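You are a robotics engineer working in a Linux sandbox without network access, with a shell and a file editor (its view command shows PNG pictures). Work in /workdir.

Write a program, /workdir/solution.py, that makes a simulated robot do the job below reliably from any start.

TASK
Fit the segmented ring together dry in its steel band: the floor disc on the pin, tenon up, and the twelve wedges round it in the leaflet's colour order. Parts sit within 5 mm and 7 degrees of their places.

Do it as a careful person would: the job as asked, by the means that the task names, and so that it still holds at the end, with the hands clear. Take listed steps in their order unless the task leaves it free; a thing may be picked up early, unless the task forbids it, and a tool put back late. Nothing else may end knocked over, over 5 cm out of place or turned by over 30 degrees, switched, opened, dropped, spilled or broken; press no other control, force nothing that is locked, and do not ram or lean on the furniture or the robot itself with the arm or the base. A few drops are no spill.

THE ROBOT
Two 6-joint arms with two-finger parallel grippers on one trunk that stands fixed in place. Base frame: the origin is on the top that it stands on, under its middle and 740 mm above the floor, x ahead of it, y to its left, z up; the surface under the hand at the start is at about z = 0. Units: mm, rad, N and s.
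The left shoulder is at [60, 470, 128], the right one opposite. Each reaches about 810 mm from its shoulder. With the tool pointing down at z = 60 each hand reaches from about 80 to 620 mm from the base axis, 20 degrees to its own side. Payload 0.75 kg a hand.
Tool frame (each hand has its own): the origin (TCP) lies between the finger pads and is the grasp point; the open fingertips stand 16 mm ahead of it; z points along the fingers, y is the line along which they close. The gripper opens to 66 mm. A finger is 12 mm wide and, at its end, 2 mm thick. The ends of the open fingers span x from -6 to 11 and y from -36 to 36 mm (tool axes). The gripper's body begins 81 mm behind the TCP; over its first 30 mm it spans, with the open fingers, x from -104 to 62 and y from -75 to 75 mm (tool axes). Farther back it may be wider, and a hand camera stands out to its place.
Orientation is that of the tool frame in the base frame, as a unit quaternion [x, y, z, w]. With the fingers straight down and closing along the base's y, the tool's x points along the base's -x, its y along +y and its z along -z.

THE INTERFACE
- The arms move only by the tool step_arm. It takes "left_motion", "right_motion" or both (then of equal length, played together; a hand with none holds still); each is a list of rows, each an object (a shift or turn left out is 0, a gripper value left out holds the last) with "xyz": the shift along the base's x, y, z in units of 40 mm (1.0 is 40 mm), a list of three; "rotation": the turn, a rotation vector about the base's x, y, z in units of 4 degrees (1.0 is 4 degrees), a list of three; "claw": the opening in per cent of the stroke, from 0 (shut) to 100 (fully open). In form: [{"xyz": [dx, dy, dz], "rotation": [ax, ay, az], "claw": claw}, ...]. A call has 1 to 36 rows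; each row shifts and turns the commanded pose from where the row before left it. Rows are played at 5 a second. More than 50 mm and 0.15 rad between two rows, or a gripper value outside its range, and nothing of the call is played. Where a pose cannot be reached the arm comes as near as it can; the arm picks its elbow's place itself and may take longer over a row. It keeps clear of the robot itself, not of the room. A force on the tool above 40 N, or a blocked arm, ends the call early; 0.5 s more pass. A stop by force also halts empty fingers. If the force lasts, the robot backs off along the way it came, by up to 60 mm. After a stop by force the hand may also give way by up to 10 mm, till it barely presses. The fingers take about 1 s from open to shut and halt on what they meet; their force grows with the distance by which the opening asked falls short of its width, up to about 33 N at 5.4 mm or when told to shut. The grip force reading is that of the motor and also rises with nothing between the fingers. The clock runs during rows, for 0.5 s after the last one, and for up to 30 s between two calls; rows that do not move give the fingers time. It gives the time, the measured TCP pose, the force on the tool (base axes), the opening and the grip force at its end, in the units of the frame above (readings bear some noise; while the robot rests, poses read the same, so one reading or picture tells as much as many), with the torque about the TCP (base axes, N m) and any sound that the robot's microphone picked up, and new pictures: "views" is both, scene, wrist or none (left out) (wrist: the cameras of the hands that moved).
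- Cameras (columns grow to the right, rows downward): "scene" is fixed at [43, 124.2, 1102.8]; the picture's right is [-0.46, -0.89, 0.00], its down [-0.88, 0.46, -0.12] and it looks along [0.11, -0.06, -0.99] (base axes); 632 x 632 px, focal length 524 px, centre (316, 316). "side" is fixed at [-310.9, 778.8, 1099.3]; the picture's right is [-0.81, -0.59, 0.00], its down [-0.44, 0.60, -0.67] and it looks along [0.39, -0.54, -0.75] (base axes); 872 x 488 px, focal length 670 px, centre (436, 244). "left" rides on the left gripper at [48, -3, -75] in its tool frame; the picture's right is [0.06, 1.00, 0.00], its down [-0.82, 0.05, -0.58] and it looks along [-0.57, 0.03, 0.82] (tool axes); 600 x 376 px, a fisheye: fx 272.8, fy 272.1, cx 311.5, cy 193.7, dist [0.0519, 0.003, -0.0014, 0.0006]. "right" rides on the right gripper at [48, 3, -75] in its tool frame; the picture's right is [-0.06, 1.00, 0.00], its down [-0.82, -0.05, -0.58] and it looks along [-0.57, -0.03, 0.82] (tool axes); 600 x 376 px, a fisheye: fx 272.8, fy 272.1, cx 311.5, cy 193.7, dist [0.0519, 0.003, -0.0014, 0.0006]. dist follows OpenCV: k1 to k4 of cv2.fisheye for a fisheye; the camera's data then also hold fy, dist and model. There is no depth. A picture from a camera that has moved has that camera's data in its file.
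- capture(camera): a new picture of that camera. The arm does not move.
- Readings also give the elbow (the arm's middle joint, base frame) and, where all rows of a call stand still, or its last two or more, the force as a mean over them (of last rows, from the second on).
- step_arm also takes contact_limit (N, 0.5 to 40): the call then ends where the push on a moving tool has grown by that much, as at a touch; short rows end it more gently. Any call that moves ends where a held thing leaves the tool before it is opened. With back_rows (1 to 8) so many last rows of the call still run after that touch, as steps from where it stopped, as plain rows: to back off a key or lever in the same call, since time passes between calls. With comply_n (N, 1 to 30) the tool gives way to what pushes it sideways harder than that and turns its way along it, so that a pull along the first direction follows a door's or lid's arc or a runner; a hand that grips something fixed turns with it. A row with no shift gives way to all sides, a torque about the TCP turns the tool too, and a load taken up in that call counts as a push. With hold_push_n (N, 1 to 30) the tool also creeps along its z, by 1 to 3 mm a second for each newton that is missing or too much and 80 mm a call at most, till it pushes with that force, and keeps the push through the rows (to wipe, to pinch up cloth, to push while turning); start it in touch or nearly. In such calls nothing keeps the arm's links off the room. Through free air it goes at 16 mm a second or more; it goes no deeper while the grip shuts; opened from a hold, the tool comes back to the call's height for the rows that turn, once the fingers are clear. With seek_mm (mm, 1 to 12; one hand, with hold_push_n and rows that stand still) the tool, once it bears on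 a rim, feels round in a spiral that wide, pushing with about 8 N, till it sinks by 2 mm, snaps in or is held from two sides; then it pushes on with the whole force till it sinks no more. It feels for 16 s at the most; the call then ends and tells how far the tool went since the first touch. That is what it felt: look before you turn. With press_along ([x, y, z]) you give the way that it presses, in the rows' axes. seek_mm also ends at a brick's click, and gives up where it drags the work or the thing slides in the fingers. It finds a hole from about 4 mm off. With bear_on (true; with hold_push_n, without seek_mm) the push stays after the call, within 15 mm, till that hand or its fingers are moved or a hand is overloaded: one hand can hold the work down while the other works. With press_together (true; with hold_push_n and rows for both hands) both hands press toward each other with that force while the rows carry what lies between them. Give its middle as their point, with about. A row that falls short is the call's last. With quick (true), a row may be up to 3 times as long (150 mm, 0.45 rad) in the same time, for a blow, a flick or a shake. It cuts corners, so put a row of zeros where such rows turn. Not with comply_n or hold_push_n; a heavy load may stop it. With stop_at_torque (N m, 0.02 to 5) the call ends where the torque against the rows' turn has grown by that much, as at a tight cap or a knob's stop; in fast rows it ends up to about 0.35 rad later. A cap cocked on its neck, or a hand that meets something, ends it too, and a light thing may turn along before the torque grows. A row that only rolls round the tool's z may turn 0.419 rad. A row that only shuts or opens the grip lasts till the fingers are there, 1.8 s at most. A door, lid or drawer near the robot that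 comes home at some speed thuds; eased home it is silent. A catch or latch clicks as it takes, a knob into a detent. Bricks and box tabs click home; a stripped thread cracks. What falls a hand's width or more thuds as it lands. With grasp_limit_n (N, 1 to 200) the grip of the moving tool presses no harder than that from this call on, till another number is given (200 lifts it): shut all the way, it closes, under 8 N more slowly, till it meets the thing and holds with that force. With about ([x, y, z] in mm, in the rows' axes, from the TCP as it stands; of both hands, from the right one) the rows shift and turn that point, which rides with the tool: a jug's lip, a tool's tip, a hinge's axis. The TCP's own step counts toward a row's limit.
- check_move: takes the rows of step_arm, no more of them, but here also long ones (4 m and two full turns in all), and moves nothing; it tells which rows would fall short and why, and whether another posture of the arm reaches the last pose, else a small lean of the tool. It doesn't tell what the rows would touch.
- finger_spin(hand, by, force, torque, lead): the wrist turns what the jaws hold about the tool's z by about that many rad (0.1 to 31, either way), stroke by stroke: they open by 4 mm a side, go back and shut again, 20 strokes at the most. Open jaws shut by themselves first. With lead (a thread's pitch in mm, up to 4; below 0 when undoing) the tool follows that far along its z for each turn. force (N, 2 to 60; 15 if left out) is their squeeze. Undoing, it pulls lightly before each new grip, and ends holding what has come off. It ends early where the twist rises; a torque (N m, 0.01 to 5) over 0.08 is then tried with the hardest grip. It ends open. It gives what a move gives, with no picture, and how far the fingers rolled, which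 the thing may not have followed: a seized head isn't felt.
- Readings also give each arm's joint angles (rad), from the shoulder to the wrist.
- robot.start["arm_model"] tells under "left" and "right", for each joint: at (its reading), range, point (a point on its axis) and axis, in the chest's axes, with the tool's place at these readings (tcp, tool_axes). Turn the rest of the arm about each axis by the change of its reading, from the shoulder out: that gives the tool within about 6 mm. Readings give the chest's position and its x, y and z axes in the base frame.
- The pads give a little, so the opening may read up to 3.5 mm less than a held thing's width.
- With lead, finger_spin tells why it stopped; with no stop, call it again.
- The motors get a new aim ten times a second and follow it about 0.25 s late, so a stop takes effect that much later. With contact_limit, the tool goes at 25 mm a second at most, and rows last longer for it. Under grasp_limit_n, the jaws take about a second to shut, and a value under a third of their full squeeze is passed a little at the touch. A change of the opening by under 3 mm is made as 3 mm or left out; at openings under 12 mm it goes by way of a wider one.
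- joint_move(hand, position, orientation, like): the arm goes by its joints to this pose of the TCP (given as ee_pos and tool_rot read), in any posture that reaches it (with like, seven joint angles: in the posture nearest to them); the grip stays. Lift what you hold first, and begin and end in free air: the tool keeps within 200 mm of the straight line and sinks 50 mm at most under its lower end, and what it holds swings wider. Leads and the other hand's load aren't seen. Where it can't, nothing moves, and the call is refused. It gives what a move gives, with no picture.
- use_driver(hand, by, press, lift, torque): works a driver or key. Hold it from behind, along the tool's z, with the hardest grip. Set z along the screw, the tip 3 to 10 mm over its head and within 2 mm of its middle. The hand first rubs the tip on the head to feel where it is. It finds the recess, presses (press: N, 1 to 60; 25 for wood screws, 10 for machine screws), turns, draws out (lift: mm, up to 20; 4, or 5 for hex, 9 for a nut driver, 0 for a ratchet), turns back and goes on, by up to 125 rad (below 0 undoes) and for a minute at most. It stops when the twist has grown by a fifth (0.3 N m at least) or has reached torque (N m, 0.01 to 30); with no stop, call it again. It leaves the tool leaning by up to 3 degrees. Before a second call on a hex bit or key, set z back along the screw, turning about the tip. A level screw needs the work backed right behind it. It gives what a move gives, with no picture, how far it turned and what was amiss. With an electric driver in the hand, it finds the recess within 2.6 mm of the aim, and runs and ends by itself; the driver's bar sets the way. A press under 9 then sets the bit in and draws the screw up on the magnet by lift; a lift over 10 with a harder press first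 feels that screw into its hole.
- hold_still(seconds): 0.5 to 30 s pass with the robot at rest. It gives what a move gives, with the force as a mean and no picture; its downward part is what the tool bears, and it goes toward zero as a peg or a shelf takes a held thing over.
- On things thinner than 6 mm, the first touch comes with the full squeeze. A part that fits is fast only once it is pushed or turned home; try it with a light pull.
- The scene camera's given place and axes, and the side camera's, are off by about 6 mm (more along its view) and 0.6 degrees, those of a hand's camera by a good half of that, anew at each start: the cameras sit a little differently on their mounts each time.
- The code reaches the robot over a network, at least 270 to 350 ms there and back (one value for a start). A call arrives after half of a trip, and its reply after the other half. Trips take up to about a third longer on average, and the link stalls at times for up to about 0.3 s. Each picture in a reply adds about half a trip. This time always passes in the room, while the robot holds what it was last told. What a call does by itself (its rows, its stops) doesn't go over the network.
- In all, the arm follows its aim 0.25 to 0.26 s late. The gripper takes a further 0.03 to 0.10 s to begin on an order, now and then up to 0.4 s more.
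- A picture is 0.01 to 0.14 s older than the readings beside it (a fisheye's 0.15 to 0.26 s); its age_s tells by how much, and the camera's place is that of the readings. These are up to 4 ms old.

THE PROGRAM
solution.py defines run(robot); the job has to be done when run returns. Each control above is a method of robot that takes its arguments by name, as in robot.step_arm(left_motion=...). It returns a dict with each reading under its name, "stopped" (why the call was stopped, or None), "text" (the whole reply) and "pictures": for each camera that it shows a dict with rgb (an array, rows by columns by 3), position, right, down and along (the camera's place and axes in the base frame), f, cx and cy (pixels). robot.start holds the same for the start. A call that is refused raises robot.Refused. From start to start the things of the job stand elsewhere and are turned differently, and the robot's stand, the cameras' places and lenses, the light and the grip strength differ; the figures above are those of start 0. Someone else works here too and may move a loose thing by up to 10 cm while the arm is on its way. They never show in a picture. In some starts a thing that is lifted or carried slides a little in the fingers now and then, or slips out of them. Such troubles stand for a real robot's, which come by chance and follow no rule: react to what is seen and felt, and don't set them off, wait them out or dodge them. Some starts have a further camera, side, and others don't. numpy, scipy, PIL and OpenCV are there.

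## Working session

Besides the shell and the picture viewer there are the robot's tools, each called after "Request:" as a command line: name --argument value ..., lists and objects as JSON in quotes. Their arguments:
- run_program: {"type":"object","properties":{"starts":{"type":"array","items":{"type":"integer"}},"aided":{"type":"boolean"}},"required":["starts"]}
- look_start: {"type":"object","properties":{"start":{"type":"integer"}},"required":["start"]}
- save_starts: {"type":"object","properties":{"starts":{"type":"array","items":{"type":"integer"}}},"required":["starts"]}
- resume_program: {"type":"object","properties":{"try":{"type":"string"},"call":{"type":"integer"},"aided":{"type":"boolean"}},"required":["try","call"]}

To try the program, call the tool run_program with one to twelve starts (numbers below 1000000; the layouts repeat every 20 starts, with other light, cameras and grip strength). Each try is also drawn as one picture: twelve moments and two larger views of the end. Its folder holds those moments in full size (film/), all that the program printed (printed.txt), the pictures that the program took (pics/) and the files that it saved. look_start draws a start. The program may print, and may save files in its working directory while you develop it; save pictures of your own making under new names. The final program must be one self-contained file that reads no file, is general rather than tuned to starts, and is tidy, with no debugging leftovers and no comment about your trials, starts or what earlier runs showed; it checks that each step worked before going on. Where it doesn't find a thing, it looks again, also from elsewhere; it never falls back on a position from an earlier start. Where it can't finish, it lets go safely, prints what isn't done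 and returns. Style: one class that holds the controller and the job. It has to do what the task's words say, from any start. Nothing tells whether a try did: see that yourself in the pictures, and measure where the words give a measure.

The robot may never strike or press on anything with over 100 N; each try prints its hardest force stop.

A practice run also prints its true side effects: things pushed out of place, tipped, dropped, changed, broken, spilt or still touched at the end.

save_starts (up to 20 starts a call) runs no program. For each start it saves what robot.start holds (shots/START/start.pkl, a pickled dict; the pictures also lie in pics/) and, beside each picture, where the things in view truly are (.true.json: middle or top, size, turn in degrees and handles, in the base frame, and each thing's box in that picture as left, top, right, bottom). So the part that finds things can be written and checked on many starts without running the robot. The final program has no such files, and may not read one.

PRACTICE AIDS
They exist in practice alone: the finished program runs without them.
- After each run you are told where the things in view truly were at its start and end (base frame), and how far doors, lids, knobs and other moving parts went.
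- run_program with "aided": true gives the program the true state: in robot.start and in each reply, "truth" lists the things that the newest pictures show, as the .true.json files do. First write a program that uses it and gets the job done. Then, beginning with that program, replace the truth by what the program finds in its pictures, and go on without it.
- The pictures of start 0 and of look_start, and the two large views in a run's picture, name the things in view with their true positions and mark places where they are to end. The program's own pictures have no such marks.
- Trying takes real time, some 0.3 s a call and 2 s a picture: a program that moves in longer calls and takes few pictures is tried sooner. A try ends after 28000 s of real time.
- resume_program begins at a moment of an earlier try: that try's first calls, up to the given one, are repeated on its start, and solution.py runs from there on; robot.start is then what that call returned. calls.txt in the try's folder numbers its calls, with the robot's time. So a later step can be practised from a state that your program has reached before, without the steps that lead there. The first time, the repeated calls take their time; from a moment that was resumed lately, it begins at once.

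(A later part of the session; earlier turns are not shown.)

```bash
cd /workdir && ls -la . src runs tmp | head -120 && cat src/a_geo.py
```

```text
.:
total 80
drwxr-xr-x  8 agent agent 4096 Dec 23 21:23 .
drwxr-xr-x 22 root  root  4096 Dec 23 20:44 ..
-rw-r--r--  1 agent agent  679 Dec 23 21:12 an.py
-rw-r--r--  1 agent agent 1989 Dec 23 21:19 an2.py
-rw-r--r--  1 agent agent 3248 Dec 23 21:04 ba.py
-rw-r--r--  1 agent agent 1620 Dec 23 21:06 cal.py
-rw-r--r--  1 agent agent 1452 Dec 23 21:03 col.py
-rw-r--r--  1 agent agent 1491 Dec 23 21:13 exp_steps.py
-rw-r--r--  1 agent agent 2614 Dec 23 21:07 fing.py
-rw-r--r--  1 agent agent 1273 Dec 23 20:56 kin.py
drwxr-xr-x  2 agent agent 4096 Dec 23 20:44 pics
drwxr-xr-x 11 agent agent 4096 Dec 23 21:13 runs
drwxr-xr-x 22 agent agent 4096 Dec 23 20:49 shots
-rw-r--r--  1 agent agent 2764 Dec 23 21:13 solution.py
drwxr-xr-x  2 agent agent 4096 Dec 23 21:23 src
drwxr-xr-x  3 agent agent 4096 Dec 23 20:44 start0
-rw-r--r--  1 agent agent 1692 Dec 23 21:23 t_scene.py
drwxr-xr-x  2 agent agent 4096 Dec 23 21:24 tmp
-rw-r--r--  1 agent agent 6906 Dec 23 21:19 vis.py

runs:
total 44
drwxr-xr-x 11 agent agent 4096 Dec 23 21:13 .
drwxr-xr-x  8 agent agent 4096 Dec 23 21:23 ..
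drwxr-xr-x  3 agent agent 4096 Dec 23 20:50 002_start1
drwxr-xr-x  4 agent agent 4096 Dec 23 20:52 003_start0
drwxr-xr-x  4 agent agent 4096 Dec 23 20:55 004_start0
drwxr-xr-x  4 agent agent 4096 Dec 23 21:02 005_start0
drwxr-xr-x  4 agent agent 4096 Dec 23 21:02 005_start20
drwxr-xr-x  4 agent agent 4096 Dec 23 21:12 006_start12
drwxr-xr-x  4 agent agent 4096 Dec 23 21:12 006_start4
drwxr-xr-x  4 agent agent 4096 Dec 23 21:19 007_start12
drwxr-xr-x  4 agent agent 4096 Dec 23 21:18 007_start4

src:
total 36
drwxr-xr-x 2 agent agent  4096 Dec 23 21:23 .
drwxr-xr-x 8 agent agent  4096 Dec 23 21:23 ..
-rw-r--r-- 1 agent agent 11518 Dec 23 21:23 a_geo.py
-rw-r--r-- 1 agent agent 12646 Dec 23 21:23 b_vis.py

tmp:
total 51996
drwxr-xr-x 2 agent agent     4096 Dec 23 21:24 .
drwxr-xr-x 8 agent agent     4096 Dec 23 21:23 ..
-rw-r--r-- 1 agent agent  1039067 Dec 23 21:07 a.png
-rw-r--r-- 1 agent agent  1638150 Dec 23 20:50 b.png
-rw-r--r-- 1 agent agent 18406184 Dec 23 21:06 ba_005_start0.pkl
-rw-r--r-- 1 agent agent 18406197 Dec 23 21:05 ba_005_start20.pkl
-rw-r--r-- 1 agent agent  2029195 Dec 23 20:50 c.png
-rw-r--r-- 1 agent agent  3732506 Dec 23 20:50 m0.png
-rw-r--r-- 1 agent agent  3271024 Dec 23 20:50 m12.png
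-rw-r--r-- 1 agent agent  1145789 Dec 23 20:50 m18.png
-rw-r--r-- 1 agent agent  3548057 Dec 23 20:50 m6.png
-rw-r--r-- 1 agent agent     1082 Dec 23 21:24 plates.pkl
"""Fit the segmented ring together in its steel band.

The fixed cameras find the jig and the loose parts. Each hand then measures its
own errors against the jig, and every grasp and every placing is steered by
fitting the parts' known edges to the picture of that hand's camera.
Units are mm and rad; a pose is a 4 x 4 matrix.
"""
from types import SimpleNamespace as Record

import cv2
import numpy as np
from numpy.linalg import inv, norm
from scipy.spatial.transform import Rotation

DEG = np.pi / 180
X, Y, Z = np.eye(3)

# The jig. Its frame lies on the table under the pin, with x toward the band's clamp.
PLATE_RADIUS, FLOOR = 117.9, 17.6
BAND_RADIUS, BAND_TOP = 101.8, 26.0
SCREW_RADIUS, SCREW_ANGLES = 111.0, (60 * DEG, 180 * DEG, 300 * DEG)
# The parts. Their frames lie at their middles; a wedge's x points to its long face.
DISC_RADIUS, DISC_THICKNESS, TENON_RADIUS = 66.0, 10.0, 22.0
LENGTH, WIDTH, HEIGHT = 51.4, 29.8, 24.0
RING_RADIUS = 82.0
# The leaflet's order, from the clamp on, anticlockwise as seen from above.
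ORDER = ("maple", "walnut", "maple", "padauk") * 3
PITCH = 2 * np.pi / len(ORDER)

# Colours as log(red / green) and log(blue / green), less those of the table's mat.
TINTS = {"table": (0.0, 0.0), "maple": (0.31, -0.08), "padauk": (1.08, -0.19),
         "walnut": (0.51, -0.09), "plate": (0.01, 0.32), "grey": (0.18, 0.17)}
WOODS = ("maple", "walnut", "padauk")

# The hand, in its tool frame: the fingers' ends, and a finger's outline beside its pad.
TIP_X, TIP_Z = 3.5, 16.0
FINGER_OUTLINE = np.array([[13.0, 13.4, -9], [8.7, 0.1, 16], [-1.7, 0.0, 16], [-10.6, 2.45, -9]])
FULL_OPENING = 66.0
JOINTS = [0, 1, 3, 4, 5, 6]


# ---------------------------------------------------------------- poses

def turn(vector):
    return cv2.Rodrigues(np.asarray(vector, float))[0]


def turn_vector(matrix):
    return Rotation.from_matrix(matrix).as_rotvec()


def pose(place=(0, 0, 0), axes=np.eye(3)):
    result = np.eye(4)
    result[:3, :3], result[:3, 3] = axes, place
    return result


def level_pose(x, y, z, yaw=0.0):
    return pose((x, y, z), turn(Z * yaw))


def twist(vector):
    return pose(vector[:3], turn(vector[3:]))


def untwist(matrix):
    return np.r_[matrix[:3, 3], turn_vector(matrix[:3, :3])]


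def apply(matrix, points):
    return points @ matrix[:3, :3].T + matrix[:3, 3]


def raised(matrix, height):
    return pose(Z * height) @ matrix


def unit(vector):
    return vector / np.maximum(norm(vector, axis=-1, keepdims=True), 1e-9)


def wrap(angle):
    return (angle + np.pi) % (2 * np.pi) - np.pi


def yaw_of(matrix):
    return np.arctan2(matrix[1, 0] - matrix[0, 1], matrix[0, 0] + matrix[1, 1])


def lean_of(matrix):
    return np.arccos(min(1.0, abs(matrix[2, 2])))


def angle_about(axis, first, second):
    first, second = first - axis * (axis @ first), second - axis * (axis @ second)
    return np.arctan2(axis @ np.cross(first, second), first @ second)


def jacobian(function, at, steps):
    base = function(at)
    return np.array([(function(at + step) - base) / step.sum() for step in np.diag(steps)]).T


def spread(*deviations):
    """Covariance of a pose from deviations along x, y, z (mm) and about them (degrees)."""
    return np.diag(np.array(deviations) * [1, 1, 1, DEG, DEG, DEG]) ** 2


def carry_over(matrix):
    """The map of small twists from a frame to the frame in which `matrix` is its pose."""
    axes, result = matrix[:3, :3], np.zeros((6, 6))
    result[:3, :3] = result[3:, 3:] = axes
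    result[:3, 3:] = np.cross(matrix[:3, 3], axes.T).T
    return result


# ---------------------------------------------------------------- arm geometry

def read_chain(start, hand):
    model = start["arm_model"][hand]
    chest = pose(start["chest position"],
                 Rotation.from_matrix(np.array(start["chest axes"]).T).as_matrix())
    tool = chest @ pose(model["tcp"],
                        Rotation.from_matrix(np.array(model["tool_axes"]).T).as_matrix())
    points = apply(chest, np.array(model["point"])[JOINTS])
    return Record(at=np.array(model["at"])[JOINTS], limits=np.array(model["range"])[JOINTS],
                  points=points, axes=unit(np.array(model["axis"])[JOINTS] @ chest[:3, :3].T),
                  tool=tool, wrist=apply(inv(tool), points[4]))


def forward(chain, angles):
    result = np.eye(4)
    for point, axis, change in zip(chain.points, chain.axes, angles - chain.at):
        rotation = turn(axis * change)
        result = result @ pose(point - rotation @ point, rotation)
    return result @ chain.tool


def solve_joints(chain, tool):
    """Joint angles (elbow up) for a tool pose, and the mm of reach that are left over."""
    axes = chain.axes
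    shoulder, elbow, wrist = chain.points[[1, 2, 4]]
    upper, lower = elbow - shoulder, wrist - elbow
    goal = apply(tool, chain.wrist) - shoulder
    swing = angle_about(axes[0], np.cross(axes[1], Z), goal)
    goal = turn(-swing * axes[0]) @ goal
    cosine = (goal @ goal - upper @ upper - lower @ lower) / (2 * norm(upper) * norm(lower))
    bend = np.arccos(np.clip(cosine, -1, 0.999)) - angle_about(axes[2], upper, lower)
    lift = angle_about(axes[1], upper + turn(bend * axes[2]) @ lower, goal)
    forearm = turn(swing * axes[0]) @ turn(lift * axes[1]) @ turn(bend * axes[2])
    rest = forearm.T @ tool[:3, :3] @ chain.tool[:3, :3].T
    pointing = rest @ axes[5]
    nodded = angle_about(axes[4], axes[3], axes[5])
    nod = np.copysign(np.arccos(np.clip(axes[3] @ pointing, -1, 1)), nodded) - nodded
    roll = angle_about(axes[3], turn(nod * axes[4]) @ axes[5], pointing)
    rest = (turn(roll * axes[3]) @ turn(nod * axes[4])).T @ rest
    spin = angle_about(axes[5], axes[4], rest @ axes[4])
    angles = chain.at + [swing, lift, bend, roll, nod, spin]
    angles[5] = wrap(angles[5])
    return angles, norm(upper) + norm(lower) - norm(goal)


def inverse(chain, tool):
    """As solve_joints, with the rounding of the arm's model taken out."""
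    angles, spare = solve_joints(chain, tool)
    if spare > 1:
        angles = solve_joints(chain, tool @ inv(forward(chain, angles)) @ tool)[0]
    return angles, spare


# ---------------------------------------------------------------- shapes

SHORT = LENGTH / 2 - WIDTH * np.tan(PITCH / 2)
OUTLINE = np.array([[WIDTH / 2, -LENGTH / 2], [WIDTH / 2, LENGTH / 2],
                    [-WIDTH / 2, SHORT], [-WIDTH / 2, -SHORT]])
CORNERS = np.array([[x, y, z] for z in (-HEIGHT / 2, HEIGHT / 2) for x, y in OUTLINE])
FACES = [(0, 1, 5, 4), (1, 2, 6, 5), (2, 3, 7, 6), (3, 0, 4, 7), (3, 2, 1, 0), (4, 5, 6, 7)]
NORMALS = unit(np.array([np.cross(CORNERS[b] - CORNERS[a], CORNERS[c] - CORNERS[b])
                         for a, b, c, _ in FACES]))
OFFSETS = np.array([normal @ CORNERS[face[0]] for normal, face in zip(NORMALS, FACES)])
WEDGE_EDGES = [(sorted(set(FACES[i]) & set(FACES[j])), i, j) for i in range(6) for j in range(i)
               if len(set(FACES[i]) & set(FACES[j])) == 2]
# The ways a wedge can lie: flat, on its long face, on its short face, on an end.
RESTS = [pose(Z * OFFSETS[face], turn(axis * angle_about(axis, NORMALS[face], -Z)))
         for face, axis in ((4, Y), (0, Y), (2, Y), (1, unit(np.cross(NORMALS[1], Z))))]
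DISC_TOP = DISC_THICKNESS - HEIGHT / 2


def directions(count):
    angles = np.arange(count) * 2 * np.pi / count
    return np.stack([np.cos(angles), np.sin(angles), 0 * angles], 1)


def drum(radius, bottom, top):
    return np.vstack([directions(24), -Z, Z]), np.r_[np.full(24, radius), -bottom, top]


def solids(kind, placed):
    """The convex pieces of a part, each as the normals and offsets of its faces."""
    pieces = [(NORMALS, OFFSETS)]
    if kind == "disc":
        pieces = [drum(DISC_RADIUS, -HEIGHT / 2, DISC_TOP), drum(TENON_RADIUS, 0, HEIGHT / 2)]
    elif kind == "jig":
        pieces = [drum(PLATE_RADIUS, 0, FLOOR)]
    return [(normals @ placed[:3, :3].T, offsets + normals @ placed[:3, :3].T @ placed[:3, 3])
            for normals, offsets in pieces]


def hidden(eye, points, pieces, margin=0.0):
    """Which points lie behind one of the convex pieces, as seen from the eye."""
    result = np.zeros(len(points), bool)
    for normals, offsets in pieces:
        rate = (points - eye) @ normals.T
        share = (offsets + margin - normals @ eye) / np.where(np.abs(rate) < 1e-9, 1e-9, rate)
        enter = np.where(rate < 0, share, 0).max(1)
        result |= (enter < np.where(rate >= 0, share, 9).min(1)) & (enter < 0.98)
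    return result


# An edge is a set of points with their tangents, the way out of the shape at each,
# and its look: (kind, colour), with the kinds outline, crease, ridge and finger.

def line_edge(first, second, outward, look, count):
    shares = np.linspace(0.1, 0.9, count)[:, None]
    return Record(points=first + shares * (second - first), look=look,
                  tangents=np.tile(unit(second - first), (count, 1)),
                  outward=np.tile(outward, (count, 1)))


def arc_edge(radius, height, look, count, keep=slice(None)):
    outward = directions(count)[keep]
    return Record(points=outward * radius + Z * height, tangents=np.cross(Z, outward),
                  outward=outward, look=look)


def moved_edge(edge, matrix, keep=slice(None)):
    return Record(points=apply(matrix, edge.points[keep]), look=edge.look,
                  tangents=edge.tangents[keep] @ matrix[:3, :3].T,
                  outward=edge.outward[keep] @ matrix[:3, :3].T)


def wedge_edges(colour, eye, up=Z, top_only=False):
    """A wedge's outline as seen from the eye, and the creases round its bright top."""
    facing = (NORMALS @ eye - OFFSETS) / norm(eye)
    top = np.argmax(NORMALS @ up)
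    edges = []
    for (a, b), first, second in WEDGE_EDGES:
        if facing[first] < facing[second]:
            first, second = second, first
        if facing[first] < 0.12 or (top_only and top not in (first, second)):
            continue
        look = ("outline", colour)
        if facing[second] > 0.01:
            if facing[second] < 0.12 or top not in (first, second):
                continue
            first, look = top, ("crease", colour)
        outward = (CORNERS[a] + CORNERS[b]) / 2 - CORNERS[list(FACES[first])].mean(0)
        count = int(norm(CORNERS[a] - CORNERS[b]) / 2.5)
        edges.append(line_edge(CORNERS[a], CORNERS[b], unit(outward), look, count))
    return edges


def disc_edges(eye, top_only=False):
    rim = directions(120) @ eye - DISC_RADIUS
    tenon = directions(48) @ eye - TENON_RADIUS
    edges = [arc_edge(DISC_RADIUS, DISC_TOP, ("outline", "walnut"), 120, rim < 0),
             arc_edge(DISC_RADIUS, DISC_TOP, ("crease", "walnut"), 120, rim > 25),
             arc_edge(TENON_RADIUS, HEIGHT / 2, ("crease", "walnut"), 48, tenon > 8)]
    if not top_only:
        edges.append(arc_edge(DISC_RADIUS, -HEIGHT / 2, ("outline", "walnut"), 120, rim > 5))
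    return edges


def part_edges(kind, eye, up=Z, top_only=False):
    return disc_edges(eye, top_only) if kind == "disc" else wedge_edges(kind, eye, up, top_only)


def jig_edges():
    return [arc_edge(BAND_RADIUS, BAND_TOP, ("ridge", None), 240),
            arc_edge(PLATE_RADIUS, FLOOR, ("outline", "plate"), 240)]


def finger_edges(opening):
    edges = []
    for side in (1, -1):
        corners = (FINGER_OUTLINE + Y * opening / 2) * [1, side, 1]
        for first, second, outward in zip(corners, corners[1:], (X, -side * Y, -side * Y)):
            edges.append(line_edge(first, second, outward, ("finger", None), 12))
    return edges
```

```bash
cd /workdir && cat src/b_vis.py && cat t_scene.py
```

```text
# ---------------------------------------------------------------- pictures

def camera_pose(picture):
    axes = np.array([picture["right"], picture["down"], picture["along"]]).T
    return pose(picture["position"], Rotation.from_matrix(axes).as_matrix())


def make_view(picture, balance=None):
    """A picture with its colours taken relative to the mat's, and the robot masked out."""
    rgb = picture["rgb"].astype(np.float32)
    logs = np.log(cv2.GaussianBlur(rgb, (0, 0), 0.8) + 8)
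    tint = np.dstack([logs[..., 0] - logs[..., 1], logs[..., 2] - logs[..., 1], logs[..., 1]])
    mat = (tint[..., 0] < -0.07) & (tint[..., 1] < -0.08) & (tint[..., 2] > 4.0)
    if mat.sum() > 3000:
        balance = np.median(tint[mat], 0)
    elif balance is None:
        balance = np.float32([-0.16, -0.22, 5.0])
    tint -= balance
    dark = ((np.abs(tint[..., 0] - 0.19) < 0.13) & (np.abs(tint[..., 1] - 0.15) < 0.13)
            & (tint[..., 2] < -0.6)).astype(np.uint8)
    dark = cv2.morphologyEx(dark, cv2.MORPH_OPEN, np.ones((5, 5), np.uint8))
    near_dark = cv2.dilate(dark, cv2.getStructuringElement(cv2.MORPH_ELLIPSE, (7, 7)))
    return Record(rgb=rgb, tint=tint, balance=balance, dark=dark.astype(np.float32),
                  free=1 - near_dark.astype(np.float32), pose=camera_pose(picture),
                  focal=np.array([picture["f"], picture.get("fy", picture["f"])]),
                  centre=np.array([picture["cx"], picture["cy"]]),
                  fisheye=picture["dist"] if picture.get("model") == "fisheye" else None)


def fisheye_gain(view, angle):
    k1, k2, k3, k4 = view.fisheye
    square = angle * angle
    return 1 + square * (k1 + square * (k2 + square * (k3 + square * k4)))


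def project(view, points):
    """Pixels of points that are given in the camera's frame."""
    if view.fisheye is None:
        return points[..., :2] / np.maximum(points[..., 2:], 1e-3) * view.focal + view.centre
    angle = np.arctan2(norm(points[..., :2], axis=-1, keepdims=True), points[..., 2:])
    return unit(points[..., :2]) * angle * fisheye_gain(view, angle) * view.focal + view.centre


def drop_to(view, pixels, height):
    """Where the rays through these pixels meet the level plane at that height."""
    plane = (pixels - view.centre) / view.focal
    radius = norm(plane, axis=-1, keepdims=True)
    angle = np.arctan(radius)
    if view.fisheye is not None:
        for _ in range(8):
            angle = radius / fisheye_gain(view, angle)
    rays = np.concatenate([unit(plane) * np.sin(angle), np.cos(angle)], -1) @ view.pose[:3, :3].T
    eye = view.pose[:3, 3]
    return eye + rays * (height - eye[2]) / np.minimum(rays[..., 2:], -1e-3)


def sample(image, pixels):
    pixels = np.clip(pixels, -9, 9999).astype(np.float32)
    return cv2.remap(image, pixels[..., 0], pixels[..., 1], cv2.INTER_LINEAR)


def likeness(tint):
    """For each known colour, how likely it is at each pixel."""
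    distances = np.array([(tint[..., 0] - a) ** 2 + (tint[..., 1] - b) ** 2
                          for a, b in TINTS.values()])
    odds = np.exp((distances.min(0) - distances) / 0.02)
    return dict(zip(TINTS, odds / odds.sum(0)))


def plan_view(view, middle, half, step, height):
    """The colours on a level square, indexed by x then y, and which of it is in sight."""
    offsets = np.arange(-half, half + step / 2, step)
    x, y = np.meshgrid(middle[0] + offsets, middle[1] + offsets, indexing="ij")
    points = np.dstack([x, y, np.full_like(x, height)])
    pixels = project(view, apply(inv(view.pose), points))
    tint = sample(view.tint, pixels)
    seen = sample(1 - view.dark, pixels) > 0.9
    return Record(points=points, tint=tint, seen=seen, like=likeness(tint))


# ---------------------------------------------------------------- fitting edges

def search_across(view, pixels, normals, reach, look):
    """How far along each normal the picture shows an edge of that look, and how clearly."""
    kind, colour = look
    steps = np.arange(-reach - 4, reach + 4.01, 0.5)
    path = pixels[:, None] + steps[None, :, None] * normals[:, None]
    side = np.stack([-normals[:, 1], normals[:, 0]], 1)[:, None]
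    rgb = sum(sample(view.rgb, path + shift * side) for shift in (-1, 0, 1)) / 3

    def at(values, shift):
        return values[:, 8 + shift:values.shape[1] - 8 + shift]

    free = sample(view.free, path) > 0.99
    usable = at(free, -3) & at(free, 0) & at(free, 3)
    rise = at(rgb, 2) + at(rgb, 1) - at(rgb, -1) - at(rgb, -2)
    brightness = at(rgb, 0).mean(2) + 30
    if kind == "finger":
        dark = sample(view.dark, path)
        strength, usable = rise.mean(2), at(dark, -7) * (1 - at(dark, 5))
        score = np.clip(strength / 60, 0, 1)
    else:
        like = likeness(sample(view.tint, path))
        if kind == "ridge":
            white = rgb.min(2)
            strength = sum(at(white, shift) for shift in range(-2, 3)) / 5
            score = (at(white, 0) - np.maximum(at(white, 7), at(white, -7))) / 40
            score *= at(like["grey"] + like["plate"], 0)
        elif kind == "crease":
            strength = -rise.mean(2)
            score = 4 * strength / brightness * at(like[colour], -5) * at(like[colour], 4)
        else:
            strength = norm(rise, axis=2)
            contrast = strength / brightness
            score = (np.minimum(2.5 * contrast, 1 + 0.1 * contrast)
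                     * (at(like[colour], -6) - at(like[colour], 6)))
    peak = (strength >= np.roll(strength, 1, 1)) & (strength > np.roll(strength, -1, 1))
    peak[:, [0, -1]] = False
    steps = steps[8:-8]
    score = np.clip(score, 0, 1.5) * peak * usable * np.exp(-0.5 * (steps / reach) ** 2)
    best, rows = np.clip(score.argmax(1), 1, len(steps) - 2), np.arange(len(pixels))
    before, top, after = (strength[rows, best + shift] for shift in (-1, 0, 1))
    fine = np.clip((before - after) / np.minimum(before - 2 * top + after, -1e-6), -2, 2)
    clarity = np.minimum(score[rows, best], 1)
    return steps[best] + fine / 4, clarity * (clarity > 0.2)


def match_edges(view, in_camera, edges, reach):
    """Rows of a model point, its pixel as found, the edge's normal there and a weight."""
    rows = [np.zeros((0, 8))]
    size = np.array(view.rgb.shape[1::-1])
    for look in sorted({edge.look for edge in edges}, key=str):
        points, tangents, outward = (
            np.vstack([getattr(edge, name) for edge in edges if edge.look == look])
            for name in ("points", "tangents", "outward"))
        pixels = project(view, apply(in_camera, points))
        along = project(view, apply(in_camera, points + tangents / 2)) - pixels
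        out = project(view, apply(in_camera, points + outward / 2)) - pixels
        normals = unit(along[:, ::-1] * [1, -1])
        normals *= np.where((out * normals).sum(1) < 0, -1, 1)[:, None]
        keep = ((pixels > 3) & (pixels < size - 4)).all(1)
        if look[0] != "finger" and keep.any():
            keep &= sample(view.free, pixels[None])[0] > 0.99
        if keep.any():
            pixels, normals = pixels[keep], normals[keep]
            shifts, weights = search_across(view, pixels, normals, reach, look)
            rows.append(np.c_[points[keep], pixels + shifts[:, None] * normals, normals, weights])
    return np.vstack(rows)


def fit_edges(view, guess, edges_for, covariance, reaches, others=()):
    """Refine a thing's pose till its edges lie on those of the picture.

    edges_for(eye) gives the edges in the thing's frame; `others` are solids that may hide
    them. The result tells how many points agree, and which share of those in sight that is.
    """
    to_camera, prior = inv(view.pose) @ guess, inv(covariance)
    change, eye = np.zeros(6), view.pose[:3, 3]
    for reach in reaches:
        placed = guess @ twist(change)
        edges = [moved_edge(edge, np.eye(4), ~hidden(eye, apply(placed, edge.points), others, 0.7))
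                 for edge in edges_for(apply(inv(placed), eye))]
        rows = match_edges(view, to_camera @ twist(change), edges, reach)

        def misses(trial):
            pixels = project(view, apply(to_camera @ twist(trial), rows[:, :3]))
            return ((pixels - rows[:, 3:5]) * rows[:, 5:7]).sum(1)

        for narrowing in (2, 3, 4, 5):
            miss, slopes = misses(change), jacobian(misses, change, [1e-2] * 3 + [1e-4] * 3)
            scale = max(reach / narrowing, 0.7)
            weights = rows[:, 7] / (1 + (miss / scale) ** 2) ** 2 / (1.5 * scale) ** 2
            information = slopes.T @ (slopes * weights[:, None]) + prior
            change -= np.linalg.solve(information, slopes.T @ (weights * miss) + prior @ change)
    agreeing = int(((np.abs(misses(change)) < 1.2) & (rows[:, 7] > 0)).sum())
    return Record(pose=guess @ twist(change), change=change, covariance=inv(information),
                  count=agreeing, share=agreeing / max(len(rows), 1))


# ---------------------------------------------------------------- finding things

def find_plate(view):
    """The middle of the jig's blue plate, or None."""
    plan = plan_view(view, (330, 0), 440, 4, FLOOR)
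    blue = np.where(plan.seen, plan.like["plate"], 0.5).astype(np.float32)
    radii = np.hypot(*np.mgrid[-140:141:4, -140:141:4])
    inside, round_it = radii < PLATE_RADIUS - 4, (radii > PLATE_RADIUS + 4) & (radii < 140)
    kernel = inside / inside.sum() - round_it / round_it.sum()
    scores = cv2.filter2D(blue, -1, kernel.astype(np.float32))
    best = np.unravel_index(scores.argmax(), scores.shape)
    return plan.points[best][:2] if scores[best] > 0.4 else None


def shadow(eye, points, middle, step, size):
    """The patch that a convex set of points hides on the level plane through `middle`."""
    flat = eye + (points - eye) * (middle[2] - eye[2]) / (points[:, 2:] - eye[2])
    cells = ((flat - middle)[:, [1, 0]] / step + size // 2) * 16
    patch = np.zeros((size, size), np.uint8)
    cv2.fillConvexPoly(patch, cv2.convexHull(np.round(cells).astype(np.int32)), 255, cv2.LINE_AA, 4)
    return patch / np.float32(255)


def match_shape(view, kind, middle, ground, rests, slack):
    """The best pose of a part near `middle` by its patch of colour, with a score up to 1."""
    disc = kind == "disc"
    step, half = (2.5, 95) if disc else (1.25, 50)
    middle = np.array([middle[0], middle[1], ground + HEIGHT / 2])
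    plan = plan_view(view, middle, half + step * np.ceil(slack / step), step, middle[2])
    wood = np.where(plan.seen, plan.like["walnut" if disc else kind], 0.45).astype(np.float32)
    size = int(round(2 * half / step)) + 1
    points = CORNERS
    if disc:
        points = np.vstack([directions(32) * DISC_RADIUS + Z * z for z in (-HEIGHT / 2, DISC_TOP)])
    best = Record(score=-1.0)
    for rest in rests:
        for yaw in [0] if disc else np.arange(0, 360, 10) * DEG:
            placed = level_pose(middle[0], middle[1], ground, yaw) @ RESTS[rest]
            patch = shadow(view.pose[:3, 3], apply(placed, points), middle, step, size)
            inside = patch
            round_it = cv2.dilate(patch, cv2.getStructuringElement(cv2.MORPH_ELLIPSE, (7, 7))) - patch
            kernel = inside / inside.sum() - round_it / round_it.sum()
            scores = cv2.matchTemplate(wood, kernel, cv2.TM_CCORR)
            row, column = np.unravel_index(scores.argmax(), scores.shape)
            if scores[row, column] - 0.04 * (rest > 0) > best.score:
                window = np.s_[row:row + size, column:column + size]
                placed[:2, 3] += plan.points[window][size // 2, size // 2, :2] - middle[:2]
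                best = Record(score=scores[row, column] - 0.04 * (rest > 0), pose=placed, rest=rest,
                              kind=kind, window=window, inside=inside, round_it=round_it)
    seen = plan.seen[best.window]
    bare = (plan.like["table"] + plan.like["plate"])[best.window]
    best.seen = np.average(seen, weights=best.inside)
    best.bare = np.average(bare, weights=best.round_it * seen + 1e-9)
    return best


def colour_blobs(view, colour, height):
    """The middles and areas, on a level plane, of the picture's patches of one wood."""
    mask = ((likeness(view.tint)[colour] > 0.5) & (view.dark == 0)).astype(np.uint8)
    mask = cv2.morphologyEx(mask, cv2.MORPH_OPEN, np.ones((4, 4), np.uint8))
    for contour in cv2.findContours(mask, cv2.RETR_LIST, cv2.CHAIN_APPROX_NONE)[0]:
        outline = drop_to(view, contour[:, 0].astype(float), height)[:, :2]
        moments = cv2.moments(outline.astype(np.float32))
        if moments["m00"] > 250:
            yield np.array([moments["m10"], moments["m01"]]) / moments["m00"], moments["m00"], outline

import pickle,json,time
exec(open('src/a_geo.py').read()+open('src/b_vis.py').read())
np.set_printoptions(precision=1,suppress=True,linewidth=200)
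plates={}
for i in range(20):
    s=pickle.load(open(f'shots/{i}/start.pkl','rb')); t0=time.time()
    v=make_view(s['pictures']['scene']); c=find_plate(v)
    f=fit_edges(v,level_pose(*c,0),lambda e:jig_edges(),spread(8,8,12,.5,.5,.01),(5,3,2))
    plates[i]=f.pose[:2,3]
    T=[t for t in json.load(open(f'shots/{i}/pics/000_scene.true.json'))['things'] if 'wedge' in t['name'] or 'disc' in t['name']]
    out=[];fp=[]
    for col in WOODS:
        for m,a,o in colour_blobs(v,col,12):
            if not(-30<m[0]<720 and abs(m[1])<600) or a>20000: continue
            kind='disc' if col=='walnut' and a>6000 else col
            b=match_shape(v,kind,m,0,[0] if kind=='disc' else range(4),12)
            d=[norm(b.pose[:2,3]-t['centre'][:2]) for t in T]; k=int(np.argmin(d))
            if d[k]<32 and col in T[k]['name']:
                ye=wrap(yaw_of(b.pose)-(T[k]['yaw']+90)*DEG)/DEG
                if b.seen>0.9 and (b.rest or (abs(ye)>15 and kind!='disc') or b.score<0.6): fp.append(('BAD',kind,b.rest,int(ye),round(float(b.score),2)))
                out.append((b.score,b.bare,d[k]))
            elif b.score>0.45 and b.bare>0.3: fp.append((kind,m.astype(int),int(a),round(float(b.score),2),round(float(b.bare),2),round(float(b.seen),2)))
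    out=np.array(out)
    print(i,f.pose[:3,3],f.count,round(f.share,2),len(out),'score',np.round(np.percentile(out[:,0],[0,50])*100),'bare',np.round(out[:,1].min()*100),'d',np.round(np.percentile(out[:,2],[50,100])),fp,round(time.time()-t0,1))
pickle.dump(plates,open('tmp/plates.pkl','wb'))
```

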